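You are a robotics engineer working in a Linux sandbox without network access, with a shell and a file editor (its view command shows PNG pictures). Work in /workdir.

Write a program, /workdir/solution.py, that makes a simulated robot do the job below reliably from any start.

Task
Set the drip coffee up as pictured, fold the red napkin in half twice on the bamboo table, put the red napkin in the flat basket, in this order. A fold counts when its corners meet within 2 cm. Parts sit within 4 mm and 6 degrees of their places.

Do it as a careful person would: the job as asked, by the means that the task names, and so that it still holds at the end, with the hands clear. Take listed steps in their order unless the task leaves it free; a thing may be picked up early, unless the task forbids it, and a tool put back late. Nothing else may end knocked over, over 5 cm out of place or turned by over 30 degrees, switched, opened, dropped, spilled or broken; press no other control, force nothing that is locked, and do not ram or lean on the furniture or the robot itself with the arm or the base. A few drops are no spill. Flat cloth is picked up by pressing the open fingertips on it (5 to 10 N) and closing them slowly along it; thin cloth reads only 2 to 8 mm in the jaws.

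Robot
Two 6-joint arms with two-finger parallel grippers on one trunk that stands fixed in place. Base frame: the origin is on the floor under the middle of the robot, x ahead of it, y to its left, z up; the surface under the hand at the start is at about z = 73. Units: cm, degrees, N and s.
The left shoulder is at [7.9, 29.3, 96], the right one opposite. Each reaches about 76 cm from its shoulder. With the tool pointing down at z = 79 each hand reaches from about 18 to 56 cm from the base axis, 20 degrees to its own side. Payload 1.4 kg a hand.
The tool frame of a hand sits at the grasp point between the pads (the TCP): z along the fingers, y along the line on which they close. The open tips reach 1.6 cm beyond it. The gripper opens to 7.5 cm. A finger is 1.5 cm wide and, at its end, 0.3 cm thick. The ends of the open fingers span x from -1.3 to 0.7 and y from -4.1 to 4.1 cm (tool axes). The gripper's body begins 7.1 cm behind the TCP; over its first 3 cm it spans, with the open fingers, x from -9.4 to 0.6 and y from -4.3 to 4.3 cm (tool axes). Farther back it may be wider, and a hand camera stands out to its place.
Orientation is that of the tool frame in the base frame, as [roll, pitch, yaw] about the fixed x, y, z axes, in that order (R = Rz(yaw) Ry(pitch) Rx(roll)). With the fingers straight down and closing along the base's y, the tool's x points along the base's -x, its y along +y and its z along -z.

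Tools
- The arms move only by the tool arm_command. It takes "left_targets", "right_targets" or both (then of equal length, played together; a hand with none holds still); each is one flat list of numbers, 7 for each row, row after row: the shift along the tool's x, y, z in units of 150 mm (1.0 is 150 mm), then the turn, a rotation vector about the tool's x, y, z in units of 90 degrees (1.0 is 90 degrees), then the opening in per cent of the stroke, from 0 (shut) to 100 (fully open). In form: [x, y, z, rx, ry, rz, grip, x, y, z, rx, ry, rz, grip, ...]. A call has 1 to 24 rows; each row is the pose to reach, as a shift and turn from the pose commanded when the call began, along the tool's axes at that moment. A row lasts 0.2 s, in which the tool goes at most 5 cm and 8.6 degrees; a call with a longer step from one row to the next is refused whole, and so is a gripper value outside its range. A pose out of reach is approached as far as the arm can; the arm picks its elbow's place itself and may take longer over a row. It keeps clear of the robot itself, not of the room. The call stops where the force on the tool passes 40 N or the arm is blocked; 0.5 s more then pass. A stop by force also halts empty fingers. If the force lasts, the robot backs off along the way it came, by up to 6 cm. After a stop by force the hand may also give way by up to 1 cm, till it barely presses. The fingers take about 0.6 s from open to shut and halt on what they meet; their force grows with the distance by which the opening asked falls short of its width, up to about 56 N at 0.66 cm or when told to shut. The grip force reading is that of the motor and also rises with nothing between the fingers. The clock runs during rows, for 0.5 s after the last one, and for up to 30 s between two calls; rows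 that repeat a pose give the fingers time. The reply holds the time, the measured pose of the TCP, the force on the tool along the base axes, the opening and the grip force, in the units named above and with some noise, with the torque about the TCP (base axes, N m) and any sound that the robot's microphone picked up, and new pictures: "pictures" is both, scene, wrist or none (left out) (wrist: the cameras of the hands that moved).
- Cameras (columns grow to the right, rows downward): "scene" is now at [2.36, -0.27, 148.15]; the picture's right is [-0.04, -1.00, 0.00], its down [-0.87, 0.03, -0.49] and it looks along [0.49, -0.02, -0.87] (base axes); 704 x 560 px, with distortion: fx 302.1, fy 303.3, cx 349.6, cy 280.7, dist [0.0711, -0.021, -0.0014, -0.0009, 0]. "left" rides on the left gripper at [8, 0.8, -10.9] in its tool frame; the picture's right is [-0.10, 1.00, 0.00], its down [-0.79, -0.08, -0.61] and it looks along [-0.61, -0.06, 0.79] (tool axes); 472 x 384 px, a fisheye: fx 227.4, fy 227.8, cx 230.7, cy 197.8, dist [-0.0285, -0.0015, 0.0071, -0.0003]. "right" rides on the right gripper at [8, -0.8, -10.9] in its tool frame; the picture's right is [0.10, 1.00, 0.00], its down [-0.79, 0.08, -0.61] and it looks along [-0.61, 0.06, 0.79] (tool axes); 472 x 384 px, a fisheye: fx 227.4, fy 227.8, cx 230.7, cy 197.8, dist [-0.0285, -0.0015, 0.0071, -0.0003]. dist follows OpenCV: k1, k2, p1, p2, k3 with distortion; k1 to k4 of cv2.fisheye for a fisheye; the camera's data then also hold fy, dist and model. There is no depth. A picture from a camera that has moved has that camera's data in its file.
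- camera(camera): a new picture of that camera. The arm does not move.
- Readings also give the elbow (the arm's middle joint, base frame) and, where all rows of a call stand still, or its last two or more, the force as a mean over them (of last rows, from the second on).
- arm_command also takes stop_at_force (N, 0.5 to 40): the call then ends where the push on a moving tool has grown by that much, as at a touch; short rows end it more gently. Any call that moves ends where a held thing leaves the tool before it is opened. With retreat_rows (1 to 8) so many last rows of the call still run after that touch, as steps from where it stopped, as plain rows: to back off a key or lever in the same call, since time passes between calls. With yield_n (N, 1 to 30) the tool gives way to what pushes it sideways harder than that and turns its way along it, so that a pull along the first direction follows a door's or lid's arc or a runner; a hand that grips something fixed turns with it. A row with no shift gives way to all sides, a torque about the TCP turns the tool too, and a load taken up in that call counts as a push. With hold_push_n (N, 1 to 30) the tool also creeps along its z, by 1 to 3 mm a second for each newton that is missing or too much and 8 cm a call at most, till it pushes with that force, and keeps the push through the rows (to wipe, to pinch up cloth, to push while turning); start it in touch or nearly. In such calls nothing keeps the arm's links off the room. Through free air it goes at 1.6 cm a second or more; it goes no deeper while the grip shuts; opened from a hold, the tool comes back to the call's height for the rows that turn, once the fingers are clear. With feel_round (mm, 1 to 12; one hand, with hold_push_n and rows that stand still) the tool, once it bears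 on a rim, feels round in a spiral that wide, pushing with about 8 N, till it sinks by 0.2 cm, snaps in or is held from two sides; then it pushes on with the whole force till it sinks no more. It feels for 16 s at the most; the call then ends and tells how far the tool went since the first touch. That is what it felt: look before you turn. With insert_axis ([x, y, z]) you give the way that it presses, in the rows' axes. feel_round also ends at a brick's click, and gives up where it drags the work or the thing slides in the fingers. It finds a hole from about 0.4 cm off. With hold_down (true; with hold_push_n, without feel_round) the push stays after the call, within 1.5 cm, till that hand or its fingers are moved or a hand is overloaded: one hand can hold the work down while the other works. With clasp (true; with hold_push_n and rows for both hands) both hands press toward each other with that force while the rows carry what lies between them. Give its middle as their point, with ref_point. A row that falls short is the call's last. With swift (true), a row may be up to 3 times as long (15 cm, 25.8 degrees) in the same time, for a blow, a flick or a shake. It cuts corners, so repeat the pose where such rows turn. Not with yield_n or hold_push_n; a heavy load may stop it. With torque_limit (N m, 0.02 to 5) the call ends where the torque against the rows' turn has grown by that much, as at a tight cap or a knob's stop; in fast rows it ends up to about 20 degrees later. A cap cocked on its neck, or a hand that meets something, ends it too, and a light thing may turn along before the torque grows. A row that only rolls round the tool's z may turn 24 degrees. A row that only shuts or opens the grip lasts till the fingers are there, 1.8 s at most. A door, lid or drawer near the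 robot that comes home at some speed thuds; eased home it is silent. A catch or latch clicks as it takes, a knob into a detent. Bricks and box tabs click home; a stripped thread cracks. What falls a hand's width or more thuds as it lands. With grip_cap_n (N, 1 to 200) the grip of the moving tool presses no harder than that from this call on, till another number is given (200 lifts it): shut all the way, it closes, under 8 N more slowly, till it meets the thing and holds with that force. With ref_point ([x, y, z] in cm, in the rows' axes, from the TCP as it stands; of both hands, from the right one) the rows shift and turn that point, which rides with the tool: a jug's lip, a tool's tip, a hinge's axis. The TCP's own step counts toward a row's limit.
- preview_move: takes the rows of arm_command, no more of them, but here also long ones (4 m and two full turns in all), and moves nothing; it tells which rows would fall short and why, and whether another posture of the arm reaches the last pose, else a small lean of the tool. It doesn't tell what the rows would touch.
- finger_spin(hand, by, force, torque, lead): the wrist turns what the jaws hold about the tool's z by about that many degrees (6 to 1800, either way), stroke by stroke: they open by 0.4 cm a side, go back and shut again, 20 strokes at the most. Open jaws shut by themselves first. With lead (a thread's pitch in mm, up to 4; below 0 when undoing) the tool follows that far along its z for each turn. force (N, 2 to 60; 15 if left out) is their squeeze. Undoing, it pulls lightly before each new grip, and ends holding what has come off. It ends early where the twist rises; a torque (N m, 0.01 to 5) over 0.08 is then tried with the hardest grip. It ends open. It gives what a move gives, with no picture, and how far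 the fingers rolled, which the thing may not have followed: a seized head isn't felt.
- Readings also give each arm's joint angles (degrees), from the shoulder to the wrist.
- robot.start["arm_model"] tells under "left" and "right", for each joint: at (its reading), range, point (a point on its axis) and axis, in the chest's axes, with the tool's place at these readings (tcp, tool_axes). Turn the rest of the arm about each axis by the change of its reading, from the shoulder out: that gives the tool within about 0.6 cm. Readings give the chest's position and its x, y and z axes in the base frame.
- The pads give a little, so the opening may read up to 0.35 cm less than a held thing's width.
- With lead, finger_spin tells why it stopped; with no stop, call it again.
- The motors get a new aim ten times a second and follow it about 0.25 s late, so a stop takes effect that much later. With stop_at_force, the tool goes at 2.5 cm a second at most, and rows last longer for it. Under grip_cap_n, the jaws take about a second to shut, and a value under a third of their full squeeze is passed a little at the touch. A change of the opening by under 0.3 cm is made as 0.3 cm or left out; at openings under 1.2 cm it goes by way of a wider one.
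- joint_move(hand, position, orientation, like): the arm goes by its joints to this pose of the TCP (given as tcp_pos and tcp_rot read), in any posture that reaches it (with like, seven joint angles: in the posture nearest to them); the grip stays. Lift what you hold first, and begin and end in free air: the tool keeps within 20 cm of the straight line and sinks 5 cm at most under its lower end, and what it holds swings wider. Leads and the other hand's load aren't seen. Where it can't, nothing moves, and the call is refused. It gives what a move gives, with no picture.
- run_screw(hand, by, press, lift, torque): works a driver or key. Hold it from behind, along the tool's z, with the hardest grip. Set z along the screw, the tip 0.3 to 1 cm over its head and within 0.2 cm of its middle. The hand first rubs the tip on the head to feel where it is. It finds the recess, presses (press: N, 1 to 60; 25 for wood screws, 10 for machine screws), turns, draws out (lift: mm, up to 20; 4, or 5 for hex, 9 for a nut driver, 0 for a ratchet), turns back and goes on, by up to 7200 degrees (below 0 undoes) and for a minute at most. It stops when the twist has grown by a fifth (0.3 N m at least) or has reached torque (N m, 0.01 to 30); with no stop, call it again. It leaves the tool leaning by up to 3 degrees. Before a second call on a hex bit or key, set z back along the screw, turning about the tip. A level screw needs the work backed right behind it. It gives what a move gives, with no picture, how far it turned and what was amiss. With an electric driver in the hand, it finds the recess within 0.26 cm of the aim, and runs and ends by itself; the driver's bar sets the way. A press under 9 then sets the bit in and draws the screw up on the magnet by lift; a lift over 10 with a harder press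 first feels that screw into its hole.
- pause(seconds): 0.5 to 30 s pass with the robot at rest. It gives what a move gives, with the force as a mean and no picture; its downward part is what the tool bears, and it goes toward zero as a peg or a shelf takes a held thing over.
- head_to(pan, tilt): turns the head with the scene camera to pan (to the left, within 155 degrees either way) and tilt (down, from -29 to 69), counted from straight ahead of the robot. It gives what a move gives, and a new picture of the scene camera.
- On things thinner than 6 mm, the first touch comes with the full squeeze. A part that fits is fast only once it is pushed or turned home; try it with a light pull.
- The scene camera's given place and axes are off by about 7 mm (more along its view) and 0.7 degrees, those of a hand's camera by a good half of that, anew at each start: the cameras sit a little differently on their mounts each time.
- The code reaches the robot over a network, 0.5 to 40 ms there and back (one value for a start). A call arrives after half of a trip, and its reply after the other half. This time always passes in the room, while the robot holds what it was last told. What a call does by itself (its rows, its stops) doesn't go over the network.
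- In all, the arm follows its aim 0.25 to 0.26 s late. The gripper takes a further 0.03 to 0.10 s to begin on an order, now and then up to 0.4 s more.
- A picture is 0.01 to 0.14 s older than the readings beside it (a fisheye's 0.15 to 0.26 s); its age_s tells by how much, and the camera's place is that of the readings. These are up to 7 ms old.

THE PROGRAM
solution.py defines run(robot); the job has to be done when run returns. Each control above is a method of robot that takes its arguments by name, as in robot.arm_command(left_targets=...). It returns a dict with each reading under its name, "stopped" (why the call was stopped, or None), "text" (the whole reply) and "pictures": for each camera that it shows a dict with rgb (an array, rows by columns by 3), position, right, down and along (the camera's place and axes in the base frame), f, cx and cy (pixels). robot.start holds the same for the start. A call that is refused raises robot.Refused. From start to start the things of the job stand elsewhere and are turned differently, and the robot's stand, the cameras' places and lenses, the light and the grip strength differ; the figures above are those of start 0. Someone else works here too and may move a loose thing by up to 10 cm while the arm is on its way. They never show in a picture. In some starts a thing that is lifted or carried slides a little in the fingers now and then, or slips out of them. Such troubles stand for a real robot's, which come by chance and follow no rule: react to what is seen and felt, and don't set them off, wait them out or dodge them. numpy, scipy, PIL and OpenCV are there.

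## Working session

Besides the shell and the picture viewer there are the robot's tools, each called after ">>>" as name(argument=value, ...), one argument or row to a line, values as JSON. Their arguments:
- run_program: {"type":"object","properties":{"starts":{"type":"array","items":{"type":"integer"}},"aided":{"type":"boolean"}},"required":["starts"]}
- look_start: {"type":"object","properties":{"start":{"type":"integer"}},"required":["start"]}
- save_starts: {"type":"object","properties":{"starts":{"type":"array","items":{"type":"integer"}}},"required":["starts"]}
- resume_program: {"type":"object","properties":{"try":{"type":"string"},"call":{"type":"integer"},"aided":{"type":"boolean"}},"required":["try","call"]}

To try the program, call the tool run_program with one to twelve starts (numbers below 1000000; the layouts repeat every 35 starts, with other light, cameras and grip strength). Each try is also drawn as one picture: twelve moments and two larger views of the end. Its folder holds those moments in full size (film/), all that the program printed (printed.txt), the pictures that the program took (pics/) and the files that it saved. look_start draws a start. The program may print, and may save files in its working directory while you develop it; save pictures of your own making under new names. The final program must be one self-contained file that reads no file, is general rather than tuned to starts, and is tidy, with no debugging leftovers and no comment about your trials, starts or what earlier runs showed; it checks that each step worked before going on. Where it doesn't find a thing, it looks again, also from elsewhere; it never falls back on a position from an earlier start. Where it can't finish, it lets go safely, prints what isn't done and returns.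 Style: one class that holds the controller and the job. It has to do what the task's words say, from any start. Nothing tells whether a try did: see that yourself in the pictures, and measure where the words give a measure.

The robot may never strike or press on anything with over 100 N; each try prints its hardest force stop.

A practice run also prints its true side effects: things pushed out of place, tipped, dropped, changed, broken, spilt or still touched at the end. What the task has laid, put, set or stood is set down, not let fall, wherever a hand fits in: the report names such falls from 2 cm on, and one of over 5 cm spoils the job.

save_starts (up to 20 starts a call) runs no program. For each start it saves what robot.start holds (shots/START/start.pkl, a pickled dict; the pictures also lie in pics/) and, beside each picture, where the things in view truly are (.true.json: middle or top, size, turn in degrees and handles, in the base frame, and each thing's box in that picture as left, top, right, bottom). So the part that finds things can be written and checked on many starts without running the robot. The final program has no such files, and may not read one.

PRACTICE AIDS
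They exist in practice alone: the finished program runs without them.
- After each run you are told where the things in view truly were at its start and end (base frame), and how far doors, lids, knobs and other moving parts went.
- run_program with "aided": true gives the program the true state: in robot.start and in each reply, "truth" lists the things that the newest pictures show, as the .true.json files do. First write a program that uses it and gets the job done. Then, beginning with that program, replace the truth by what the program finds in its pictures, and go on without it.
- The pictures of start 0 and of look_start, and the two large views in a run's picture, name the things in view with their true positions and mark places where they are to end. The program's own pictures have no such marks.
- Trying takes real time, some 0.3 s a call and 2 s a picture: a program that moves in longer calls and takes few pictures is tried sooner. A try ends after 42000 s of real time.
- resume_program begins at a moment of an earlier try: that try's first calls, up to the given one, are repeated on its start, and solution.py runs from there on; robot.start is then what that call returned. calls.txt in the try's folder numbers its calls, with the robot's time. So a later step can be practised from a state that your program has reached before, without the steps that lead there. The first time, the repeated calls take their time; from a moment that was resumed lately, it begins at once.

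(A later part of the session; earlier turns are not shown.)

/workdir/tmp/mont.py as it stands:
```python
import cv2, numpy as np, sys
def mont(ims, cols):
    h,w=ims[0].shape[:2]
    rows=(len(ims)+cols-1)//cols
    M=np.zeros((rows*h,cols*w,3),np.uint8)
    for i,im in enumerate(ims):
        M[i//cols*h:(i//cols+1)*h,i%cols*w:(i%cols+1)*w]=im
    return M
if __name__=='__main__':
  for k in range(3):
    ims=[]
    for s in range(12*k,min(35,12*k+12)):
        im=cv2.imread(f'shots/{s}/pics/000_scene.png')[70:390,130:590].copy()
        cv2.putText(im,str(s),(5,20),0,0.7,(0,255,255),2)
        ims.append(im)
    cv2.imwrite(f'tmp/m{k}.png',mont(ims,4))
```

```bash
cd /workdir && cat src/50_class.py && tail -n 40 runs/023_start254/out.txt | cut -c1-260
```

```text
# ---------------------------------------------------------------- the controller and the job

# The filter's blocks of six numbers, each with its mean and standard deviation at the start. A joint's
# error is an offset, a sag under its load, a lag behind its last motion, and a play that any move renews.
ARM_ERRORS = {'offset': ([0] * 6, [1.5, 1.5, 1.5, 2, 2, 3]),
              'sag': ([0, 0.03, 0.1, 0.8, 0.8, 0], [0, 0.12, 0.25, 0.7, 0.7, 0.2]),
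              'lag': ([0.12, 0.03, 0.03, 0, 0.05, 0.05], [0.06, 0.05, 0.06, 0.06, 0.07, 0.05]),
              'play': ([0] * 6, [0.07, 0.08, 0.1, 0.2, 0.25, 0.15]),
              'mount': ([0] * 6, [0.25, 0.25, 0.45, 0.4, 0.4, 0.4])}
BLOCKS = {'scene': ([0] * 6, [0.7, 0.7, 1.0, 0.7, 0.7, 0.7]), 'glance': ([0] * 6, [0.08] * 6),
          **{(hand, kind): prior for hand in SIDE for kind, prior in ARM_ERRORS.items()},
          **{name: ([0] * 6, [0] * 6) for name in (*RINGS, 'napkin')}}
SLOT = {key: slice(6 * i, 6 * i + 6) for i, key in enumerate(BLOCKS)}
# The share of a thing's edges that a picture has to show for it to count as seen.
SEEN = {'server': 0.6, 'phin': 0.5, 'lid': 0.55, 'tea': 0.5, 'press': 0.5, 'pot': 0.45, 'tumbler': 0.4,
        'basket': 0.45, 'napkin': 0.55}
# The score that a search's find has to reach.
FOUND = {'server': 0.5, 'phin': 0.35, 'lid': 0.45, 'tea': 0.18, 'press': 0.38, 'pot': 0.25, 'tumbler': 0.24, 'basket': 0.38}


class Job:
    """A step that can't be done raises RuntimeError; the job then lets go, looks again and tries anew."""

    def __init__(self, robot):
        self.robot, self.reading = robot, robot.start
        self.x = np.concatenate([mean for mean, _ in BLOCKS.values()]).astype(float)
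        self.spread = np.diag(np.concatenate([sigma for _, sigma in BLOCKS.values()]) ** 2)
        self.anchor, self.holder, self.fixtures, self.missed = {}, {}, {'table': shift(z=TABLE)}, set()
        self.aim = {hand: self.read(hand) for hand in SIDE}
        self.gap = {hand: self.reading[hand + '_finger_gap'] for hand in SIDE}
        self.q = {hand: joints(hand, self.read(hand)) for hand in SIDE}
        self.loads = {hand: joint_loads(hand, self.q[hand]) for hand in SIDE}
        self.sense = {hand: np.zeros(6) for hand in SIDE}
        self.mount = {hand: invert(self.read(hand)) @ camera_pose(robot.start['pictures'][hand]) for hand in SIDE}
        self.pictures, self.seen, self.placed, self.adrift = {}, set(), [], set()

    # ------------------------------------------------------------ the belief

    def read(self, hand):
        roll, pitch, yaw = self.reading[hand + '_tcp_rot']
        return shift(*self.reading[hand + '_tcp_pos']) @ turn(2, yaw) @ turn(1, pitch) @ turn(0, roll)

    def joint_errors(self, hand, x, loads):
        offset, sag, lag, play = (x[SLOT[hand, kind]] for kind in ('offset', 'sag', 'lag', 'play'))
        return offset + sag * loads - lag * self.sense[hand] + play

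    def tool(self, hand, x=None):
        """Where the hand truly is."""
        x = self.x if x is None else x
        return links(hand, self.q[hand] + self.joint_errors(hand, x, self.loads[hand]))[-1]

    def reading_for(self, hand, pose):
        """What the hand reads when it truly is at pose."""
        q = joints(hand, pose)
        return links(hand, q - self.joint_errors(hand, self.x, joint_loads(hand, q)))[-1]

    def eye(self, camera, x=None):
        x = self.x if x is None else x
        if camera == 'scene':
            return self.pictures['scene']['pose'] @ twist(x[SLOT['scene']] + x[SLOT['glance']])
        return self.tool(camera, x) @ self.mount[camera] @ twist(x[SLOT[camera, 'mount']])

    def pose(self, name, x=None):
        x = self.x if x is None else x
        local = self.anchor[name] @ twist(x[SLOT[name]])
        return self.tool(self.holder[name], x) @ local if self.holder.get(name) else local

    def poses(self):
        return {**self.fixtures, **{name: self.pose(name) for name in self.anchor}}

    def columns(self, *owners):
        """The filter's entries that belong to these things, hands or cameras."""
        owners += ('glance',) * ('scene' in owners) + tuple(self.holder.get(owner) for owner in owners)
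        return [i for key, slot in SLOT.items() if (key if isinstance(key, str) else key[0]) in owners
                for i in range(slot.start, slot.stop)]

    def learn(self, miss, *owners):
        """Updates the filter with the knowledge that miss(x) is a standard normal error."""
        prior = self.x
        for _ in range(3):
            value, slope = derive(miss, self.x, self.columns(*owners))
            gain = np.linalg.solve(slope @ self.spread @ slope.T + np.eye(len(value)), slope @ self.spread).T
            before, self.x = self.x, prior - gain @ (value - slope @ (self.x - prior))
            if abs(self.x - before).max() < 0.3:
                break
        rest = np.eye(len(prior)) - gain @ slope
        self.spread = rest @ self.spread @ rest.T + gain @ gain.T

    def forget(self, key, kept, sigma):
        """Keeps only a share of what is known of a block, and adds new doubt."""
        slot, kept = SLOT[key], np.broadcast_to(kept, 6)
        self.x[slot] *= kept
        self.spread[slot] *= kept[:, None]
        self.spread[:, slot] *= kept
        self.spread[slot, slot] += np.diag(np.square(sigma))

    def put(self, name, pose, sigma):
        self.anchor[name], self.holder[name] = pose, None
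        self.forget(name, 0, sigma)

    def loosen(self, name, slide, angle):
        """Allows for a thing's having moved: over its support, or between the pads."""
        if self.holder[name]:
            lever = invert(self.anchor[name]) @ shift(*PAD)
            slope = derive(lambda v: untwist(lever @ twist(v) @ invert(lever)), np.zeros(6), range(6))[1]
            slope *= [slide, 0.005, slide, angle / 10, angle, angle / 10]
            self.spread[SLOT[name], SLOT[name]] += slope @ slope.T
        elif self.pose(name)[2, 3] > TABLE + 0.6:
            self.forget(name, 1, [slide / 2, slide / 2, slide / 2, angle, angle, 0])
        else:
            self.forget(name, 1, [slide, slide, 0, 0, 0, angle])

    def hand_over(self, name, holder):
        """Lets a thing ride with a hand from now on, or with none."""
        def local(x):
            return (invert(self.tool(holder, x)) if holder else np.eye(4)) @ self.pose(name, x)

        anchor, change = local(self.x), np.eye(len(self.x))
        change[SLOT[name]] = derive(lambda x: untwist(invert(anchor) @ local(x)), self.x, self.columns(name, holder))[1]
        self.spread = change @ self.spread @ change.T
        self.x[SLOT[name]] = 0
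        self.anchor[name], self.holder[name] = anchor, holder

    def note(self, reply):
        self.reading = reply
        for hand in SIDE:
            q = joints(hand, self.read(hand))
            moved, self.q[hand] = q - self.q[hand], q
            if abs(moved).max() > 0.12:
                self.loads[hand] = joint_loads(hand, q)
                self.sense[hand] = np.clip(self.sense[hand] + moved / 0.2, -1, 1)
                kept = np.exp(-abs(moved) / 1.0 - 0.1)
                self.forget((hand, 'play'), kept, np.sqrt(1 - kept ** 2) * ARM_ERRORS['play'][1])
                self.forget((hand, 'offset'), 1, np.full(6, 0.015 * np.sqrt(abs(moved).max())))
                for name in (name for name, holder in self.holder.items() if holder == hand):
                    self.loosen(name, 0.02 + 0.003 * abs(moved).max(), 0.2 + 0.03 * abs(moved).max())

    # ------------------------------------------------------------ looking

    def develop(self, camera, picture):
        picture = self.pictures[camera] = dict(picture, planes=colour_planes(picture['rgb']))
        if camera == 'scene':
            picture.update(pose=camera_pose(picture), clear=np.ones(picture['planes'].shape[:2], np.float32))
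            self.forget('glance', 0, BLOCKS['glance'][1])
        else:
            tool = invert(self.eye(camera)) @ self.tool(camera)
            picture['clear'] = hand_mask(picture, tool, self.reading[camera + '_finger_gap'])
        picture['tint'] = table_tint(picture)
        return picture

    def register(self, picture, relative, edges_at, enough, *owners):
        """Fits edges whose pose in the camera's frame is relative(x), and learns from them if enough are found."""
        guess = relative(self.x)
        slope = derive(lambda x: untwist(invert(guess) @ relative(x)), self.x, self.columns(*owners))[1]
        pose, share, evidence = fit_edges(picture, guess, slope @ self.spread @ slope.T, edges_at)
        if share >= enough:
            self.learn(lambda x: evidence[0] @ untwist(invert(pose) @ relative(x)) - evidence[1], *owners)
        return share >= enough

    def see_fingers(self, hand, picture):
        """Learns from the fingers' outline how the camera sits on the hand."""
        picture = dict(picture, planes=colour_planes(picture['rgb']), clear=np.ones(picture['rgb'].shape[:2], 'f4'))
        edges = finger_edges(self.reading[hand + '_finger_gap'])
        return self.register(picture, lambda x: invert(self.mount[hand] @ twist(x[SLOT[hand, 'mount']])),
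                             lambda _: edges, 0.6, hand)

    def see(self, camera, name):
        """Looks for a thing in a camera's last picture: True if seen, False if it isn't there, None if unsure."""
        picture, eye, poses = self.pictures[camera], self.eye(camera), self.poses()

        def edges_at(pose):
            edges = unhidden_edges(name, {**poses, name: eye @ pose}, eye[:3, 3])
            if len(edges) == 0:
                return edges
            return edges[sample(picture['clear'], project(picture, carry(pose, edges[:, :3]))) > 0.9]

        def relative(x):
            return invert(self.eye(camera, x)) @ self.pose(name, x)

        guess = relative(self.x)
        shown, whole = len(edges_at(guess)), len(thing_edges(name, invert(guess)[:3, 3]))
        if shown < max(10, 0.3 * whole):
            return None
        if self.register(picture, relative, edges_at, SEEN[name], camera, name):
            return True
        if name in self.placed or shown < 0.6 * whole and not self.holder[name]:
            return None
        spread = self.spread.copy()
        self.loosen(name, 0.8, 6)
        if self.register(picture, relative, edges_at, SEEN[name] + 0.1, camera, name):
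            return True
        self.spread = spread
        return False

    def observe(self, camera, picture):
        """Updates the belief from a picture, and returns the things that it showed."""
        self.develop(camera, picture)
        results = {name: self.see(camera, name) for name in SEEN if name in self.anchor}
        self.seen = {name for name, result in results.items() if result}
        self.missed = self.missed - self.seen | {name for name, result in results.items() if result is False}
        return self.seen

    def survey(self):
        """Parks the hands and finds with the scene camera what is not where it was thought to be."""
        for pan, tilt, aside in ((-6, 58, 0), (-14, 62, 5), (4, 54, 8)):
            for hand in sorted(SIDE, key=lambda hand: self.read(hand)[0, 3]):
                self.park(hand, aside)
            self.note(self.robot.head_to(pan=pan, tilt=tilt))
            seen = self.observe('scene', self.reading['pictures']['scene'])
            lost = [name for name in FOUND if name not in seen and name not in self.placed and not self.holder.get(name)]
            for name in list(lost):
                others = {other: self.pose(other) for other in self.anchor if other not in lost}
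                for score, pose in find_on_table(self.pictures['scene'], self.eye('scene'), name):
                    middle = np.append(carry(pose, [0, 0, 0.6]), 1.0)
                    if score > FOUND[name] and all(distance(middle, *other) > 0 for other in others.items()):
                        self.put(name, pose, [1, 1, 0.02, 0.1, 0.1, 3])
                        self.see('scene', name)
                        self.missed.discard(name)
                        lost.remove(name)
                        break
            if not lost:
                return
        raise RuntimeError('not found: ' + ', '.join(lost))

    # ------------------------------------------------------------ moving

    def play(self, rows, look=False, **options):
        """Sends rows of (commanded pose, opening in cm) for one or both hands; tells whether all of them ran."""
        count = len(next(iter(rows.values())))
        for first in range(0, count, 24):
            targets = {}
            for hand, line in rows.items():
                back = invert(self.aim[hand])
                targets[hand + '_targets'] = [
                    float(value) for pose, gap in line[first:first + 24]
                    for value in (*untwist(back @ pose) / np.repeat([15, 90], 3), np.clip(100 * gap / STROKE, 0, 100))]
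            last = first + 24 >= count
            self.note(self.robot.arm_command(pictures='wrist' if look and last else 'none', **targets, **options))
            cut = self.reading['stopped'] or 'out of reach' in self.reading['text']
            for hand, line in rows.items():
                self.aim[hand], self.gap[hand] = line[first:first + 24][-1]
                if cut or 'hold_push_n' in options:
                    self.aim[hand] = self.read(hand)
                    self.adrift.add(hand)
            for name, holder in self.holder.items():
                if holder and self.gap[holder] == 0 and not self.holds(holder, name):
                    self.hand_over(name, None)
                    self.put(name, shift(*self.pose(name)[:2, 3], TABLE), [2, 2, 0.02, 0.1, 0.1, 3])
                    self.missed.add(name)
                    raise RuntimeError(f'the {name} slipped out of the fingers')
            if cut:
                return False
        for hand in rows if look else []:
            self.observe(hand, self.reading['pictures'][hand])
        return True

    def settle(self, hand):
        """Makes the commanded pose known again after a call that left it unknown. For free air only."""
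        if hand in self.adrift:
            self.aim[hand] = self.read(hand)
            with contextlib.suppress(self.robot.Refused):
                self.note(self.robot.joint_move(hand=hand, position=self.reading[hand + '_tcp_pos'],
                                                orientation=self.reading[hand + '_tcp_rot'],
                                                like=self.reading[hand + '_joint angles']))
                self.adrift.discard(hand)

    def glide(self, ways, gap=None, speed=3.0, look=False, rest=0, **options):
        """Moves hands together through commanded poses, easing into and out of each."""
        rows = {hand: [] for hand in ways}
        for leg in range(len(next(iter(ways.values())))):
            ends = {hand: ([self.aim[hand]] + way)[leg:leg + 2] for hand, way in ways.items()}
            if all(abs(a - b).max() < 1e-3 for a, b in ends.values()):
                continue
            cruise = max(steps_between(a, b, speed, 2.7 * speed) for a, b in ends.values())
            pace = np.minimum(1, (np.minimum(np.arange(cruise + 2), np.arange(cruise + 2)[::-1]) + 1) / 3)
            pace = pace if cruise > 1 else np.ones(1)
            for hand, (a, b) in ends.items():
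                rows[hand] += [blend(a, b, share) for share in np.cumsum(pace) / pace.sum()]
        for hand, line in rows.items():
            line += [ways[hand][-1]] * max(rest, 2 * look, len(line) == 0)
        return self.play({hand: [(pose, self.gap[hand] if gap is None else gap) for pose in line]
                          for hand, line in rows.items()}, look, **options)

    def go(self, hand, *poses, **options):
        """Moves a hand through true poses."""
        return self.glide({hand: [self.reading_for(hand, pose) for pose in poses]}, **options)

    def nudge(self, hand, pose, wiggle=0.0, **options):
        """Corrects a hand by what it lacks of a true pose nearby, so that friction is made up for.

        The command never lies more than a light push under the hand. A wiggle circles round it on the way.
        """
        wanted = self.reading_for(hand, pose)
        lead = untwist(invert(wanted) @ self.aim[hand] @ invert(self.tool(hand)) @ pose)
        lead *= np.repeat([min(1, 1.0 / (norm(lead[:3]) + 1e-9)), min(1, 1.0 / (norm(lead[3:]) + 1e-9))], 3)
        aim = wanted @ twist(lead)
        aim[2, 3] = max(aim[2, 3], self.read(hand)[2, 3] - 1.1)
        if wiggle:
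            phases = np.linspace(0, np.pi, 22)
            way = [shift(*wiggle * np.sin(a) ** 0.5 * turn(2, np.degrees(6 * a))[:2, 0]) @ aim for a in phases[:-1]]
            return self.play({hand: [(pose, self.gap[hand]) for pose in way + [aim] * 3]}, **options)
        return self.glide({hand: [aim]}, **{'speed': 0.7, **options})

    def load(self, hand):
        for name, holder in self.holder.items():
            if holder == hand:
                return name, invert(self.tool(hand)) @ self.pose(name)
        return None

    def travel(self, hand, goal, spared=(), **options):
        """Takes a hand to a true pose, over whatever stands between."""
        gap = max(self.reading[hand + '_finger_gap'], options.get('gap') or 0)
        way, _ = plan_route(hand, self.tool(hand), goal, gap, self.poses(), spared, self.load(hand))
        if hand in self.adrift or options.get('gap', STROKE) < gap - 0.1:
            self.go(hand, way.pop(0))
            self.settle(hand)
        if not self.go(hand, *way, **options):
            raise RuntimeError('the arm did not get to where it was sent')

    def park(self, hand, aside=0):
        """Takes a hand out of the scene camera's way; what it holds stays upright."""
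        goal = tool_pose([22 - aside / 2, -(41 + aside) * SIDE[hand], 100], -20 * SIDE[hand])
        if self.load(hand):
            lean = np.degrees(np.arccos(-self.tool(hand)[2, 2]))
            goal = tool_pose([28, -(50 + aside) * SIDE[hand], 93], -40 * SIDE[hand], lean)
        if norm((self.tool(hand) - goal)[:3, 3]) > 3.5:
            self.travel(hand, goal)

    def fingers(self, hand, gap, rows=3, **options):
        line = [(self.aim[hand], value) for value in np.linspace(self.reading[hand + '_finger_gap'], gap, rows + 1)[1:]]
        return self.play({hand: line + line[-1:] * 2}, **options)
#14 t42 w289 first_fold>pinch r 25 [52.12 -7.66 74.37] lag [0. 0. 0.] F [-3.2, -0.4, 11.5] gap 0.26 25.2 
  obs12 l   | tumbler off [-14.52   6.39  -1.21] tilt 0.1 ERR [-0.05 -0.12 -0.05] ttilt 0
    NAP 12 l [43.  23.   0.1] [40.5 -7.2  0.1] [ 59.7 -10.3   0.1] [66.7 19.1  0.1] 0.76
  obs13 r  tum:58  | tumbler off [-14.52   6.39  -1.21] tilt 0.1 ERR [-0.05 -0.12 -0.05] ttilt 0
    NAP 13 r [43.  23.   0.1] [40.5 -7.2  0.1] [ 59.7 -10.3   0.1] [66.7 19.1  0.1] 0.76
#15 t44 w319 first_fold>pinch l 7 [54.47 19.56 74.58] lag [-0.37  0.27 -2.8 ] F [0.4, 0.0, 1.4] gap 0.23 58.0 
#15 t44 w319 first_fold>pinch r 7 [52.12 -7.65 74.8 ] lag [-0.07  0.   -2.69] F [2.0, 1.1, 2.7] gap 0.26 24.7 
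  obs14 l   | tumbler off [-14.52   6.39  -1.21] tilt 0.1 ERR [-0.05 -0.12 -0.05] ttilt 0
    NAP 14 l [54.7 22.1  3. ] [49.6 -7.5  2.2] [53.8 -8.8  2.9] [55.5 21.3  2.7] 0.12
  obs15 r  pre:61 tum:77  | tumbler off [-14.52   6.41  -1.21] tilt 0.1 ERR [-0.04 -0.11 -0.05] ttilt 0
    NAP 15 r [54.7 22.1  3. ] [49.6 -7.5  2.2] [53.8 -8.8  2.9] [55.5 21.3  2.7] 0.12
#18 t50 w392 first_fold>hoist>lead l 17 [54.15 19.1  88.83] lag [ 0.02 -0.15 -0.14] F [-1.8, -0.5, -0.3] gap 0.23 57.9 
#18 t50 w392 first_fold>hoist>lead r 17 [51.09 -8.36 88.46] lag [ 0.02  0.25 -0.36] F [-0.7, 0.4, -1.2] gap 0.26 25.3 
#19 t53 w431 first_fold>hoist>lead l 15 [61.55 22.63 88.9 ] lag [-0.42 -0.28 -0.06] F [-2.3, -0.4, 0.4] gap 0.23 57.7 
#19 t53 w431 first_fold>hoist>lead r 15 [39.9   7.23 89.19] lag [0.33 0.14 0.19] F [3.5, 3.5, -0.1] gap 0.26 24.8 
#20 t55 w458 first_fold>hoist>lay>lead l 10 [62.76 22.48 87.58] lag [0. 0. 0.] F [-0.2, -0.5, 0.4] gap 0.23 58.6 row 7 (row 7: the arm would meet the other arm; short by 0.4 cm and 1.0 degrees)
#20 t55 w458 first_fold>hoist>lay>lead r 10 [36.85 16.43 88.3 ] lag [0. 0. 0.] F [-0.7, -2.3, -0.1] gap 0.26 25.7 row 7 (row 7: the arm would meet the other arm; short by 0.4 cm and 1.0 degrees)
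Traceback (most recent call last):
  File "solution.py", line 1482, in run
    try: j.run()
         ~~~~~^^
  File "solution.py", line 1517, in exp
    for step in (s.first_fold,s.second_fold,s.stow)[:V['stop']]: step()
                                                                 ~~~~^^
  File "solution.py", line 1369, in first_fold
    start = self.hoist(held, facings, site, V['gap1'], V['low1'])
  File "solution.py", line 1355, in hoist
    self.lay(lambda x, z: line_aims(site, x, z, width, facings), hang, V['drag'], low)
    ~~~~~~~~^^^^^^^^^^^^^^^^^^^^^^^^^^^^^^^^^^^^^^^^^^^^^^^^^^^^^^^^^^^^^^^^^^^^^^^^^^
  File "solution.py", line 1341, in lay
    self.lead(aims(-hang - drag - 2, hang + 1.5), speed=2.0, look=True)
    ~~~~~~~~~^^^^^^^^^^^^^^^^^^^^^^^^^^^^^^^^^^^^^^^^^^^^^^^^^^^^^^^^^^
  File "solution.py", line 1289, in lead
    raise RuntimeError('the arms did not get to where they were sent')
RuntimeError: the arms did not get to where they were sent

>> ms did not get to where they were sent')
RuntimeError: the arms did not get to where they were sent

END 20 3.961478135
```

```bash
cd /workdir && cat src/10_geom.py && cat tmp/dbg.py && cat src/80_run.py
```

```text
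"""Sets up the drip coffee, folds the red napkin twice and lays it in the flat basket.

The arms' readings are off by degrees, so one Kalman filter holds the errors of the arms and the
cameras together with the poses of the things. Each picture updates it by fitting the things' edges.
Units are cm and degrees; a pose is a 4 x 4 matrix.
"""
import contextlib
import itertools

import cv2
import numpy as np
from numpy.linalg import norm

TABLE = 73.0
SIDE = {'left': -1, 'right': 1}
JOINT_LOW = np.array([-148, -88, 14, -88, 2, -118])
JOINT_HIGH = np.array([173, 118, 175, 88, 178, 118])
STROKE = 7.5
TIP = 1.6


# ---------------------------------------------------------------- poses and the arm's kinematics

def turn(axis, angle):
    c, s = np.cos(np.radians(angle)), np.sin(np.radians(angle))
    i, j = (axis + 1) % 3, (axis + 2) % 3
    pose = np.eye(4)
    pose[i, i], pose[i, j], pose[j, i], pose[j, j] = c, -s, s, c
    return pose


def shift(x=0.0, y=0.0, z=0.0):
    pose = np.eye(4)
    pose[:3, 3] = x, y, z
    return pose


def invert(pose):
    back = np.eye(4)
    back[:3, :3] = pose[:3, :3].T
    back[:3, 3] = -pose[:3, 3] @ pose[:3, :3]
    return back


def carry(pose, points):
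    return np.asarray(points) @ pose[:3, :3].T + pose[:3, 3]


def twist(vector):
    """The pose for a shift and a rotation vector."""
    pose = shift(*vector[:3])
    pose[:3, :3] = cv2.Rodrigues(np.radians(np.asarray(vector[3:], float)))[0]
    return pose


def untwist(pose):
    axis = np.array([pose[2, 1] - pose[1, 2], pose[0, 2] - pose[2, 0], pose[1, 0] - pose[0, 1]]) / 2
    sine = max(norm(axis), 1e-12)
    angle = np.degrees(np.arctan2(sine, (np.trace(pose) - 2) / 2))
    return np.concatenate([pose[:3, 3], axis * angle / sine])


def blend(start, end, share):
    return start @ twist(untwist(invert(start) @ end) * share)


def heading(vector):
    return np.degrees(np.arctan2(vector[1], vector[0]))


def tool_pose(point, yaw, lean=0.0):
    """Fingers down, then leaning so that they point toward the heading yaw."""
    return shift(*point) @ turn(2, yaw) @ turn(1, 180 - lean)


FLANGE_TO_TOOL = shift(16.63, 0, -4.4) @ turn(1, 90)


def links(hand, q):
    """The poses of the arm's six joints and of the tool."""
    s = SIDE[hand]
    steps = [shift(6, -30 * s, 96) @ turn(2, s * q[0]), shift(2) @ turn(1, q[1]),
             shift(z=26.4) @ turn(1, q[2] - 90), shift(24.5, 0, 6) @ turn(1, q[3]),
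             shift(7.4) @ turn(2, s * (90 - q[4])), turn(0, s * q[5]), FLANGE_TO_TOOL]
    return list(itertools.accumulate(steps, np.matmul))


def joints(hand, pose):
    """The joint angles for a tool pose; out of reach, the elbow is straight."""
    s = SIDE[hand]
    wrist = shift(-6, 30 * s, -96) @ pose @ invert(FLANGE_TO_TOOL)
    swing = heading(wrist[:2, 3])
    wrist = turn(2, -swing) @ wrist
    yaw, pitch = np.degrees(np.arcsin(np.clip(wrist[1, 0], -1, 1))), heading([wrist[0, 0], -wrist[2, 0]])
    roll = heading((turn(2, -yaw) @ turn(1, -pitch) @ wrist)[1:3, 1])
    out, _, up = wrist[:3, 3] - [2, 0, 0] - 7.4 * turn(1, pitch)[:3, 0]
    upper, fore = 26.4, np.hypot(24.5, 6)
    bend = np.arccos(np.clip((out ** 2 + up ** 2 - upper ** 2 - fore ** 2) / (2 * upper * fore), -1, 1))
    shoulder = heading([up, out]) - heading([upper + fore * np.cos(bend), fore * np.sin(bend)])
    elbow = np.degrees(bend) + heading([24.5, 6])
    return np.array([s * swing, shoulder, elbow, pitch - shoulder - elbow + 90, 90 - s * yaw, s * roll])


# The robot keeps balls of these radii round its wrist, gripper, fingers and camera clear of itself.
GUARD = np.array([6.5, 8.5, 8.8, 7, 4.4])


def guard_points(hand, q):
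    chain = links(hand, q)
    return np.vstack([chain[3][:3, 3], chain[4][:3, 3], carry(chain[6], [[-4.4, 0, -9], [-2, 0, -3], [7, 0, -11]])])


def room_between(poses):
    """How far the two hands' guards keep apart."""
    left, right = (guard_points(hand, joints(hand, poses[hand])) for hand in SIDE)
    return (norm(left[:, None] - right, axis=2) - GUARD[:, None] - GUARD).min()


def body_room(hand, q):
    """How far the wrist and the hand keep from the robot's own cross beam and shoulder post."""
    points = guard_points(hand, q)
    beam = norm(np.maximum(abs(points - [0, 0, 83.2]) - [15, 42.5, 0.45], 0), axis=1)
    post = np.hypot(norm(points[:, :2] - [6, -30 * SIDE[hand]], axis=1) - 4, np.maximum(abs(points[:, 2] - 92) - 7, 0))
    return (np.minimum(beam, post) - GUARD).min()


def leeway(hand, pose):
    """Degrees to the nearest joint limit; the last of the elbow's stretch and the robot's body count as limits."""
    q = joints(hand, pose)
    return min((q - JOINT_LOW).min(), (JOINT_HIGH - q).min(), (q[2] - 26) / 2, 2 * body_room(hand, q) - 2)


def joint_loads(hand, q):
    """The torques (N m) of the arm's own weight."""
    chain = links(hand, q)
    spots = [link[:3, 3] for link in chain]
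    masses = [(1, 1.5, (spots[1] + spots[2]) / 2), (2, 1.0, (spots[2] + spots[3]) / 2),
              (3, 0.5, (spots[3] + spots[4]) / 2), (5, 0.9, carry(chain[6], [-3, 0, -9]))]
    s = SIDE[hand]
    loads = []
    for i, (axis, sign) in enumerate([(2, s), (1, 1), (1, 1), (1, 1), (2, -s), (0, s)]):
        lever = sum(kg * (middle - spots[i]) for link, kg, middle in masses if link >= i)
        loads.append(sign * chain[i][:3, axis] @ np.cross(lever, [0, 0, -0.0981]))
    return np.array(loads)


def derive(function, x, used, step=0.01):
    """A function's value and its Jacobian, which is worked out in the used columns only."""
    value = function(x)
    slope = np.zeros((len(value), len(x)))
    for i in used:
        moved = x.copy()
        moved[i] += step
        slope[:, i] = (function(moved) - value) / step
    return value, slope


# ======== DEBUG WRAPPER (development only)
import pickle, time, sys, traceback, copy
np.set_printoptions(precision=2, suppress=True, linewidth=220)
NM = {'server': 'coffee server', 'basket': 'flat basket', 'phin': 'phin cup', 'tea': 'small tea cup', 'pot': 'milk pot', 'lid': 'phin lid', 'press': 'phin press', 'tumbler': 'small tumbler'}
_fit = fit_edges
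SHARES = []
def fit_edges(*a):
    r = _fit(*a); SHARES.append(r[1]); return r
class Dbg(Job):
    def __init__(s, robot):
        s.f = open('out.txt', 'w'); s.pk = open('log.pkl', 'wb'); s.truth = {}; s.n = 0; s.nobs = 0; s.t0 = time.time()
        Job.__init__(s, robot); s.take_truth(robot.start)
    def P(s, *a): print(*a, file=s.f, flush=True)
    def take_truth(s, r):
        for t in r.get('truth') or []: s.truth[t['name']] = t
    def where(s): return '>'.join(f.name for f in traceback.extract_stack() if f.name in Job.__dict__ and f.name not in ('run', 'note', 'play', 'glide', 'attempt', 'place', 'step', 'observe', 'go'))[-40:]
    def state(s): return copy.deepcopy({k: v for k, v in s.__dict__.items() if k not in ('robot', 'f', 'pk', 'pictures', 'reading')} | {'reading': {k: v for k, v in s.reading.items() if k not in ('pictures', 'text')}})
    def note(s, r):
        s.n += 1; s.take_truth(r); Job.note(s, r)
    def play(s, rows, look=False, **o):
        try: return Job.play(s, rows, look, **o)
        finally: s.report(rows)
    def report(s, rows):
        r = s.reading
        for h in rows:
            s.P('#%d t%.0f w%.0f' % (s.n, r['clock'], time.time() - s.t0), s.where(), h[0], len(rows[h]), s.tool(h)[:3, 3], 'lag', (s.read(h) - s.aim[h])[:3, 3], 'F', r[h + '_force'], 'gap', r[h + '_finger_gap'], r[h + '_finger_force'], (r['stopped'] or ''.join(str(v) for k, v in r.items() if 'out of reach' in k))[:90])
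    def see(s, c, name):
        k = len(SHARES); r = Job.see(s, c, name)
        if SHARES[k:]: s.line += ' %s%s%s' % (name[:3], {True: ':', False: '!', None: '?'}[r], '/'.join('%d' % (100 * v) for v in SHARES[k:]))
        return r
    def observe(s, c, p):
        pickle.dump(dict(i=s.nobs, n=s.n, where=s.where(), cam=c, pic={k: v for k, v in p.items() if k != 'rgb'}, png=cv2.imencode('.png', p['rgb'])[1], state=s.state()), s.pk); s.pk.flush()
        s.line = ''; r = Job.observe(s, c, p); extra = ''
        for name in STACKING:
            if name in s.anchor and name not in s.placed and all(n in s.anchor for n in supports(name)):
                d = s.pose(name)[:3, 3] - seat(name, s.poses())[:3, 3]; extra = ' | %s off %s tilt %.1f' % (name, d, s.off_seat(name)[2])
                sup = STACKING[name][0]
                if NM[name] in s.truth and NM[sup] in s.truth:
                    def mid(n): return carry(s.pose(n), [0, 0, {'server': .95}.get(n) or max(b[2] for b in BODIES[n]) / 2])
                    extra += ' ERR %s ttilt %s' % (mid(name) - mid(sup) - np.subtract(s.truth[NM[name]]['centre'], s.truth[NM[sup]]['centre']), s.truth[NM[name]].get('tilt'))
                break
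        s.P('  obs%d' % s.nobs, c[0], s.line, extra); s.nobs += 1
        return r
def run(robot):
    j = Dbg(robot); import builtins
    def pr(*a, **k):
        if 'file' not in k: j.P('>>', *a)
        else: builtins.print(*a, **k)
    globals()['print'] = pr
    try: j.run()
    except Exception:
        j.P(traceback.format_exc()); print(traceback.format_exc()[-100:])
    j.P('END', j.n, time.process_time())

    def recover(self):
        """Lets go safely, takes the hands away and looks at everything again."""
        for hand in SIDE:
            if self.load(hand):
                self.put_back(hand)
            elif self.gap[hand] == 0:
                self.fingers(hand, min(self.reading[hand + '_finger_gap'] + 1.5, STROKE))
        self.survey()

    def attempt(self, step, *arguments):
        """Does a step of the job, trying again after troubles."""
        for tries in range(6):
            try:
                if tries:
                    self.recover()
                return step(*arguments)
            except RuntimeError as trouble:
                print(trouble)
                last = trouble
        raise last

    def run(self):
        for hand in SIDE:
            self.see_fingers(hand, self.robot.start['pictures'][hand])
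        self.attempt(self.survey)
        self.fixtures['card'] = shift(*self.pose('server')[:3, 3]) @ CARD
        for name in STACKING:
            self.attempt(self.place, name)
        for hand in SIDE:
            self.park(hand)


def run(robot):
    Job(robot).run()
```

```bash
cd /workdir && for s in 251 254 257 261 262 268 278; do echo "== $s"; grep '^@\|hem \|short by' runs/023_start$s/out.txt | cut -c1-230; done; cat tmp/ov2.py; cat tmp/ov3.py; cat tmp/rp.py
```

```text
== 251
    hem l moved [ 0.93 -0.94]
    hem r moved [ 0.5  -0.51]
    hem l moved [0.57 0.3 ]
    hem r moved [ 0.16 -0.01]
    hem l moved [ 0.27 -0.11]
    hem r moved [ 0.23 -0.  ]
    hem l moved [ 0.12 -0.02]
@ pressed l obs 9 miss [-0.22 -0.01  0.32] roll 1.6 {'left': array([0., 4., 0.]), 'right': array([0., 4., 0.])}
    hem r moved [-0.03 -0.  ]
@ pressed r obs 9 miss [ 0.   -0.06  0.03] roll 0.1 {'left': array([0., 4., 0.]), 'right': array([0., 4., 0.])}
== 254
    hem l moved [-0.22 -0.58]
    hem r moved [-0.54 -0.85]
    hem l moved [-0.01 -0.42]
    hem r moved [-0.06  0.01]
    hem l moved [ 0.02 -0.01]
    hem r moved [0.08 0.03]
    hem l moved [-0.   -0.16]
@ pressed l obs 9 miss [ 0.14  0.09 -0.01] roll 0.2 {'left': array([0., 4., 0.]), 'right': array([0., 7., 0.])}
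    hem r moved [0.31 0.1 ]
@ pressed r obs 9 miss [0.21 0.25 0.04] roll 1.0 {'left': array([0., 4., 0.]), 'right': array([0., 7., 0.])}
#20 t55 w458 first_fold>hoist>lay>lead l 10 [62.76 22.48 87.58] lag [0. 0. 0.] F [-0.2, -0.5, 0.4] gap 0.23 58.6 row 7 (row 7: the arm would meet the other arm; short by 0.4 cm and 1.0 degrees)
#20 t55 w458 first_fold>hoist>lay>lead r 10 [36.85 16.43 88.3 ] lag [0. 0. 0.] F [-0.7, -2.3, -0.1] gap 0.26 25.7 row 7 (row 7: the arm would meet the other arm; short by 0.4 cm and 1.0 degrees)
== 257
    hem l moved [ 0.77 -0.65]
    hem r moved [ 0.32 -0.6 ]
    hem l moved [ 0.24 -0.18]
    hem r moved [ 0.11 -0.2 ]
    hem l moved [ 0.18 -0.17]
    hem r moved [ 0.15 -0.01]
    hem l moved [ 0.01 -0.02]
@ pressed l obs 9 miss [ 0.21 -0.01  0.24] roll 0.5 {'left': array([0., 4., 0.]), 'right': array([0., 4., 0.])}
    hem r moved [-0.02  0.01]
@ pressed r obs 9 miss [0.21 0.04 0.04] roll 0.4 {'left': array([0., 4., 0.]), 'right': array([0., 4., 0.])}
== 261
    hem l moved [ 0.19 -0.67]
    hem r moved [-0.59 -0.94]
    hem l moved [-0.17  0.05]
    hem r moved [ 0.04 -0.09]
    hem l moved [-0.09 -0.01]
    hem r moved [ 0.16 -0.29]
    hem l moved [ 0.32 -0.26]
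@ pressed l obs 9 miss [ 0.11  0.2  -0.13] roll 0.6 {'left': array([0., 4., 0.]), 'right': array([ 0., 16.,  0.])}
    hem r moved [0. 0.]
@ pressed r obs 9 miss [ 0.59  0.7  -1.16] roll 0.5 {'left': array([0., 4., 0.]), 'right': array([ 0., 16.,  0.])}
#22 t57 w412 first_fold>hoist>lay>lead l 10 [63.11 23.8  90.48] lag [0. 0. 0.] F [-2.7, 0.1, -0.5] gap 0.18 51.1 row 8 (row 8: the arm would meet the other arm; short by 0.6 cm and 2.0 degrees)
#22 t57 w412 first_fold>hoist>lay>lead r 10 [36.38 16.44 89.46] lag [0. 0. 0.] F [1.1, -0.6, -0.7] gap 0.2 51.0 row 8 (row 8: the arm would meet the other arm; short by 0.6 cm and 2.0 degrees)
== 262
    hem l moved [-0.13 -0.98]
    hem r moved [-0.73 -0.94]
    hem l moved [-0.15 -0.  ]
    hem r moved [-0.1 -0.2]
    hem l moved [-0.06  0.  ]
    hem r moved [-0.05 -0.  ]
    hem l moved [-0.03 -0.18]
@ pressed l obs 9 miss [0.08 0.06 0.09] roll 1.3 {'left': array([0., 4., 0.]), 'right': array([-3., 31.,  0.])}
    hem r moved [ 0.03 -0.  ]
@ pressed r obs 9 miss [0.05 0.72 0.2 ] roll 1.2 {'left': array([0., 4., 0.]), 'right': array([-3., 31.,  0.])}
#22 t56 w377 first_fold>hoist>lay>lead l 11 [62.86 29.68 88.6 ] lag [0. 0. 0.] F [-4.8, -0.5, -0.1] gap 0.17 59.6 row 6 (row 6: the arm would meet the other arm; short by 1.1 cm and 2.0 degrees)
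#22 t56 w377 first_fold>hoist>lay>lead r 11 [37.21 20.1  89.05] lag [0. 0. 0.] F [0.0, -1.6, 0.1] gap 0.17 60.0 row 6 (row 6: the arm would meet the other arm; short by 1.1 cm and 2.0 degrees)
== 268
    hem l moved [-0.08 -0.84]
    hem r moved [-0.11 -0.82]
    hem l moved [-0.13 -0.01]
    hem r moved [-0.18  0.2 ]
    hem l moved [-0.06  0.01]
    hem r moved [-0.07 -0.02]
    hem l moved [ 0.21 -0.4 ]
@ pressed l obs 9 miss [-0.06  0.17 -0.06] roll 1.0 {'left': array([0., 4., 0.]), 'right': array([0., 4., 0.])}
    hem r moved [-0.01 -0.01]
@ pressed r obs 9 miss [ 0.03  0.04 -0.02] roll 1.2 {'left': array([0., 4., 0.]), 'right': array([0., 4., 0.])}
#21 t64 w485 first_fold>hoist>lay>lead l 10 [56.72 24.08 89.48] lag [0. 0. 0.] F [-1.1, 0.4, 0.3] gap 0.19 56.3 row 5 (row 5: the arm would meet the other arm; short by 0.9 cm and 2.0 degrees)
#21 t64 w485 first_fold>hoist>lay>lead r 10 [32.94 13.35 89.46] lag [0. 0. 0.] F [-2.3, -5.2, 0.0] gap 0.24 7.1 row 5 (row 5: the arm would meet the other arm; short by 0.9 cm and 2.0 degrees)
== 278
    hem l moved [-0.8  -1.12]
    hem r moved [-0.72 -1.02]
    hem l moved [-0.34 -0.13]
    hem r moved [-0.21 -0.06]
    hem l moved [-0.13  0.01]
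    hem r moved [-0.1 -0. ]
    hem l moved [ 0.53 -0.27]
@ pressed l obs 9 miss [0.09 0.09 0.  ] roll 1.3 {'left': array([0., 4., 0.]), 'right': array([0., 7., 0.])}
    hem r moved [0.19 0.07]
@ pressed r obs 9 miss [0.06 0.37 0.02] roll 0.4 {'left': array([0., 4., 0.]), 'right': array([0., 7., 0.])}
#22 t56 w412 first_fold>hoist>lay>lead l 10 [54.42 27.49 88.22] lag [0. 0. 0.] F [-2.5, -0.3, -0.5] gap 0.21 53.4 row 5 (row 5: the arm would meet the other arm; short by 1.1 cm and 3.0 degrees)
#22 t56 w412 first_fold>hoist>lay>lead r 10 [29.85 17.37 88.76] lag [0. 0. 0.] F [0.6, -1.2, 0.6] gap 0.22 53.9 row 5 (row 5: the arm would meet the other arm; short by 1.1 cm and 3.0 degrees)
# ov2.py cols scale run:obs,obs ... 
from rp import *
ims=[];sc=float(sys.argv[2])
for spec in sys.argv[3:]:
  run,obs=spec.split(':');L=load(run.replace('_','_start'))
  for a in obs.split(','):
    e=L[int(a)];p=pic(e);im=p['rgb'][...,::-1]
    if e['cam']=='scene':
        u=project(p,carry(invert(camera_pose(p)),e['state']['truth']['red napkin']['centre']))
        im=cv2.resize(cv2.getRectSubPix(np.ascontiguousarray(im),(140,90),tuple(u)),(280,180),interpolation=cv2.INTER_CUBIC)
    else: im=im[50:266,68:404][::-1,::-1];im=cv2.resize(im,(280,180),interpolation=cv2.INTER_AREA) if sc<=1 else im
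    im=cv2.resize(im,(int(280*sc),int(180*sc)),interpolation=cv2.INTER_CUBIC);cv2.putText(im,run[4:]+':'+a+e['cam'][0],(3,14),0,.5,(0,0,0),2);ims.append(im)
cv2.imwrite('/workdir/tmp/a.png',mont(ims,int(sys.argv[1])))
# ov3.py cols run:obs,obs ...  zoom on the fingertips
from rp import *
ims=[]
for spec in sys.argv[2:]:
  run,obs=spec.split(':');L=load(run.replace('_','_start'))
  for a in obs.split(','):
    e=L[int(a)];p=pic(e);im=p['rgb'][...,::-1][::-1,::-1]
    im=cv2.resize(np.ascontiguousarray(im[165:275,160:325]),(264,176),interpolation=cv2.INTER_CUBIC);cv2.putText(im,run[4:]+':'+a+e['cam'][0],(3,14),0,.5,(0,255,255),2);ims.append(im)
cv2.imwrite('/workdir/tmp/a.png',mont(ims,int(sys.argv[1])))
import pickle,cv2,numpy as np,sys,glob,copy
sys.path.insert(0,'/workdir/tmp')
import core as c
from core import *
from mont import mont
from shapefit import drawfit,NM
np.set_printoptions(precision=2,suppress=True,linewidth=170)
def load(run):
    L=[];f=open(glob.glob('/workdir/runs/'+run+'/log.pkl')[0],'rb')
    while True:
        try: L.append(pickle.load(f))
        except Exception: break
    return L
def pic(e): return dict(e['pic'],rgb=cv2.imdecode(e['png'],1))
def job(e):
    j=Job.__new__(Job);j.__dict__.update(copy.deepcopy(e['state']));j.pictures={};return j
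def show(j,cam,sc=2,names=None):
    p=j.pictures[cam];P={n:j.pose(n) for n in j.anchor}
    return drawfit(p,p['rgb'],j.eye(cam),P,sc,names)
def crop(j,cam,name,im,sc,half=110,z=3):
    u=project(j.pictures[cam],carry(invert(j.eye(cam))@j.pose(name),[0,0,z]))
    x,y=int(u[0]*sc),int(u[1]*sc);h=int(half*sc)
    im=cv2.copyMakeBorder(im,h,h,h,h,0);return im[max(y,0):max(y,0)+2*h,max(x,0):max(x,0)+2*h]
if __name__=='__main__':
    L=load(sys.argv[1]);name=sys.argv[2];ims=[];sc=float(sys.argv[3]);half=int(sys.argv[4])
    for a in sys.argv[5:]:
        raw=a.endswith('r');e=L[int(a.rstrip('r'))];j=job(e);j.observe(e['cam'],pic(e))
        im=show(j,e['cam'],sc,['basket'] if raw else None)
        if raw: im=cv2.resize(pic(e)['rgb'][...,::-1],None,fx=sc,fy=sc,interpolation=cv2.INTER_CUBIC)
        if name!='all': im=crop(j,e['cam'],name,im,sc,half)
        im=np.ascontiguousarray(im);cv2.putText(im,a,(5,20),0,.7,(0,255,255),2);ims.append(im)
    cv2.imwrite('/workdir/tmp/a.png',mont(ims,max(1,min(len(ims),1400//ims[0].shape[1]))))
```

```bash
cd /workdir && for s in 251 254 257 261 262 268 278; do echo "== $s"; grep 'NAP' runs/023_start$s/out.txt | awk 'NR==1 || NR%2==0' | cut -c1-130 | tail -6; done; ls runs/023_start254 runs/023_start254/film
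```

```text
== 251
    NAP 3 r [29.3 23.1  0.1] [29.8 -7.2  0.1] [60.2 -7.3  0.1] [59.6 23.   0.1] 1.0
    NAP 5 r [29.3 23.1  0.1] [29.8 -7.2  0.1] [60.2 -7.3  0.1] [59.6 23.   0.1] 1.0
    NAP 7 r [29.3 23.1  0.1] [29.8 -7.2  0.1] [60.2 -7.3  0.1] [59.6 23.   0.1] 1.0
    NAP 9 r [29.3 23.1  0.1] [29.8 -7.2  0.1] [60.2 -7.3  0.1] [59.6 23.   0.1] 1.0
    NAP 11 r [33.5 23.3  0.1] [33.  -7.   0.1] [59.3 -9.7  0.1] [62.7 20.3  0.1] 0.96
    NAP 13 r [33.  23.1  0.1] [33.  -7.2  0.1] [59.3 -9.7  0.1] [62.7 20.3  0.1] 0.97
== 254
    NAP 5 r [39.  23.4  0.1] [36.3 -6.7  0.1] [ 66.5 -10.1   0.1] [69.2 20.   0.1] 1.0
    NAP 7 r [39.  23.4  0.1] [36.3 -6.7  0.1] [ 66.5 -10.1   0.1] [69.2 20.   0.1] 1.0
    NAP 9 r [39.  23.3  0.1] [36.6 -6.9  0.1] [66.6 -9.9  0.1] [69.2 20.1  0.1] 1.0
    NAP 11 r [43.4 23.   0.1] [40.6 -7.2  0.1] [ 59.2 -10.5   0.1] [67.1 18.7  0.1] 0.75
    NAP 13 r [43.  23.   0.1] [40.5 -7.2  0.1] [ 59.7 -10.3   0.1] [66.7 19.1  0.1] 0.76
    NAP 15 r [54.7 22.1  3. ] [49.6 -7.5  2.2] [53.8 -8.8  2.9] [55.5 21.3  2.7] 0.12
== 257
    NAP 7 r [33.3 27.4  0.1] [32.8 -2.9  0.1] [63.2 -3.9  0.1] [63.6 26.3  0.1] 1.0
    NAP 9 r [33.3 27.4  0.1] [32.9 -2.9  0.1] [63.2 -3.9  0.1] [63.6 26.3  0.1] 1.0
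    NAP 11 r [34.5 27.5  0.1] [33.8 -2.8  0.1] [62.6 -4.6  0.1] [64.5 25.6  0.1] 1.0
    NAP 13 r [35.4 27.3  0.1] [34.8 -3.   0.1] [61.1 -5.5  0.1] [65.2 24.5  0.1] 0.96
    NAP 15 r [38.1 27.9  0.1] [35.  -2.2  0.1] [58.9 -6.9  0.1] [66.5 22.4  0.1] 0.92
    NAP 17 r [37.7 27.8  0.1] [35.  -2.3  0.1] [58.9 -6.9  0.1] [66.5 22.4  0.1] 0.93
== 261
    NAP 5 r [40.9 23.9  0.1] [38.9 -6.2  0.1] [69.1 -8.9  0.1] [71.2 21.3  0.1] 1.0
    NAP 7 r [40.9 23.9  0.1] [38.9 -6.2  0.1] [69.1 -8.9  0.1] [71.2 21.3  0.1] 1.0
    NAP 9 r [41.3 24.   0.1] [39.4 -6.3  0.1] [69.1 -8.9  0.1] [71.2 21.3  0.1] 1.0
    NAP 11 r [44.1 23.6  0.1] [44.3 -6.8  0.1] [68.  -8.8  0.1] [70.4 21.3  0.1] 0.86
    NAP 13 r [44.1 23.6  0.1] [44.3 -6.8  0.1] [68.  -8.8  0.1] [70.4 21.3  0.1] 0.86
    NAP 15 r [55.7 21.2  2.8] [51.2 -8.1  5.9] [50.7 -8.5  4.7] [57.2 20.5  2.3] 0.12
== 262
    NAP 5 r [39.6 26.8  0.1] [39.3 -3.5  0.1] [69.7 -4.3  0.1] [69.9 25.9  0.1] 1.0
    NAP 7 r [39.6 26.8  0.1] [39.3 -3.5  0.1] [69.7 -4.3  0.1] [69.9 25.9  0.1] 1.0
    NAP 9 r [39.6 26.7  0.1] [39.5 -3.6  0.1] [69.6 -4.3  0.1] [69.9 25.9  0.1] 1.0
    NAP 11 r [42.7 27.4  0.1] [43.2 -2.9  0.1] [69.3 -3.5  0.1] [68.9 26.7  0.1] 0.91
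    NAP 13 r [42.1 27.7  0.1] [42.1 -2.7  0.1] [68.4 -3.7  0.1] [68.4 26.6  0.1] 0.91
    NAP 15 r [54.7 26.5  1.7] [54.1 -3.6  1. ] [54.1 -4.4  1. ] [56.1 25.6  1.6] 0.08
== 268
    NAP 5 r [32.  21.8  0.1] [32.7 -8.4  0.1] [63.1 -8.2  0.1] [62.3 22.   0.1] 1.0
    NAP 7 r [32.  21.8  0.1] [32.7 -8.4  0.1] [63.1 -8.2  0.1] [62.3 22.   0.1] 1.0
    NAP 9 r [32.2 21.9  0.1] [32.7 -8.4  0.1] [63.1 -8.2  0.1] [62.3 21.9  0.1] 1.0
    NAP 11 r [35.8 22.3  0.1] [34.8 -8.1  0.1] [61.5 -9.3  0.1] [61.8 20.9  0.1] 0.91
    NAP 13 r [35.6 22.2  0.1] [34.8 -8.1  0.1] [61.5 -9.3  0.1] [61.8 21.   0.1] 0.92
    NAP 15 r [47.2 22.7  2. ] [46.2 -7.4  1.6] [47.3 -8.5  1.4] [47.5 21.6  1.4] 0.1
== 278
    NAP 11 r [35.2 28.5  0.1] [33.8 -1.8  0.1] [62.1 -3.6  0.1] [63.4 26.7  0.1] 0.97
    NAP 13 r [36.6 28.5  0.1] [35.1 -1.8  0.1] [60.9 -3.6  0.1] [62.5 26.6  0.1] 0.89
    NAP 15 r [37.8 28.5  0.1] [36.2 -1.8  0.1] [59.7 -3.7  0.1] [61.5 26.5  0.1] 0.81
    NAP 17 r [38.3 28.4  0.1] [37.  -1.9  0.1] [59.8 -3.7  0.1] [61.5 26.5  0.1] 0.79
    NAP 19 r [38.3 28.3  0.1] [37.  -1.9  0.1] [60.  -3.4  0.1] [60.9 26.8  0.1] 0.78
    NAP 21 r [47.5 27.1  2.8] [45.6 -1.9  4.7] [48.2 -2.8  2.7] [50.1 26.9  2.2] 0.17
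runs/023_start254:
calls.txt
film
film.png
log.pkl
out.txt
pics
printed.txt
solution.py

runs/023_start254/film:
00_0s.png
01_7s.png
02_8s.png
03_10s.png
04_16s.png
05_21s.png
06_21s.png
07_26s.png
08_41s.png
09_50s.png
10_55s.png
11_55s.png
```

```bash
cd /workdir/tmp && python3 ov2.py 4 1.15 023_251:8,10,12,13 023_257:8,12,14,16 023_268:8,10,12,14 023_262:8,10,12,14 && cp a.png b.png
```

```text
(no output)
```

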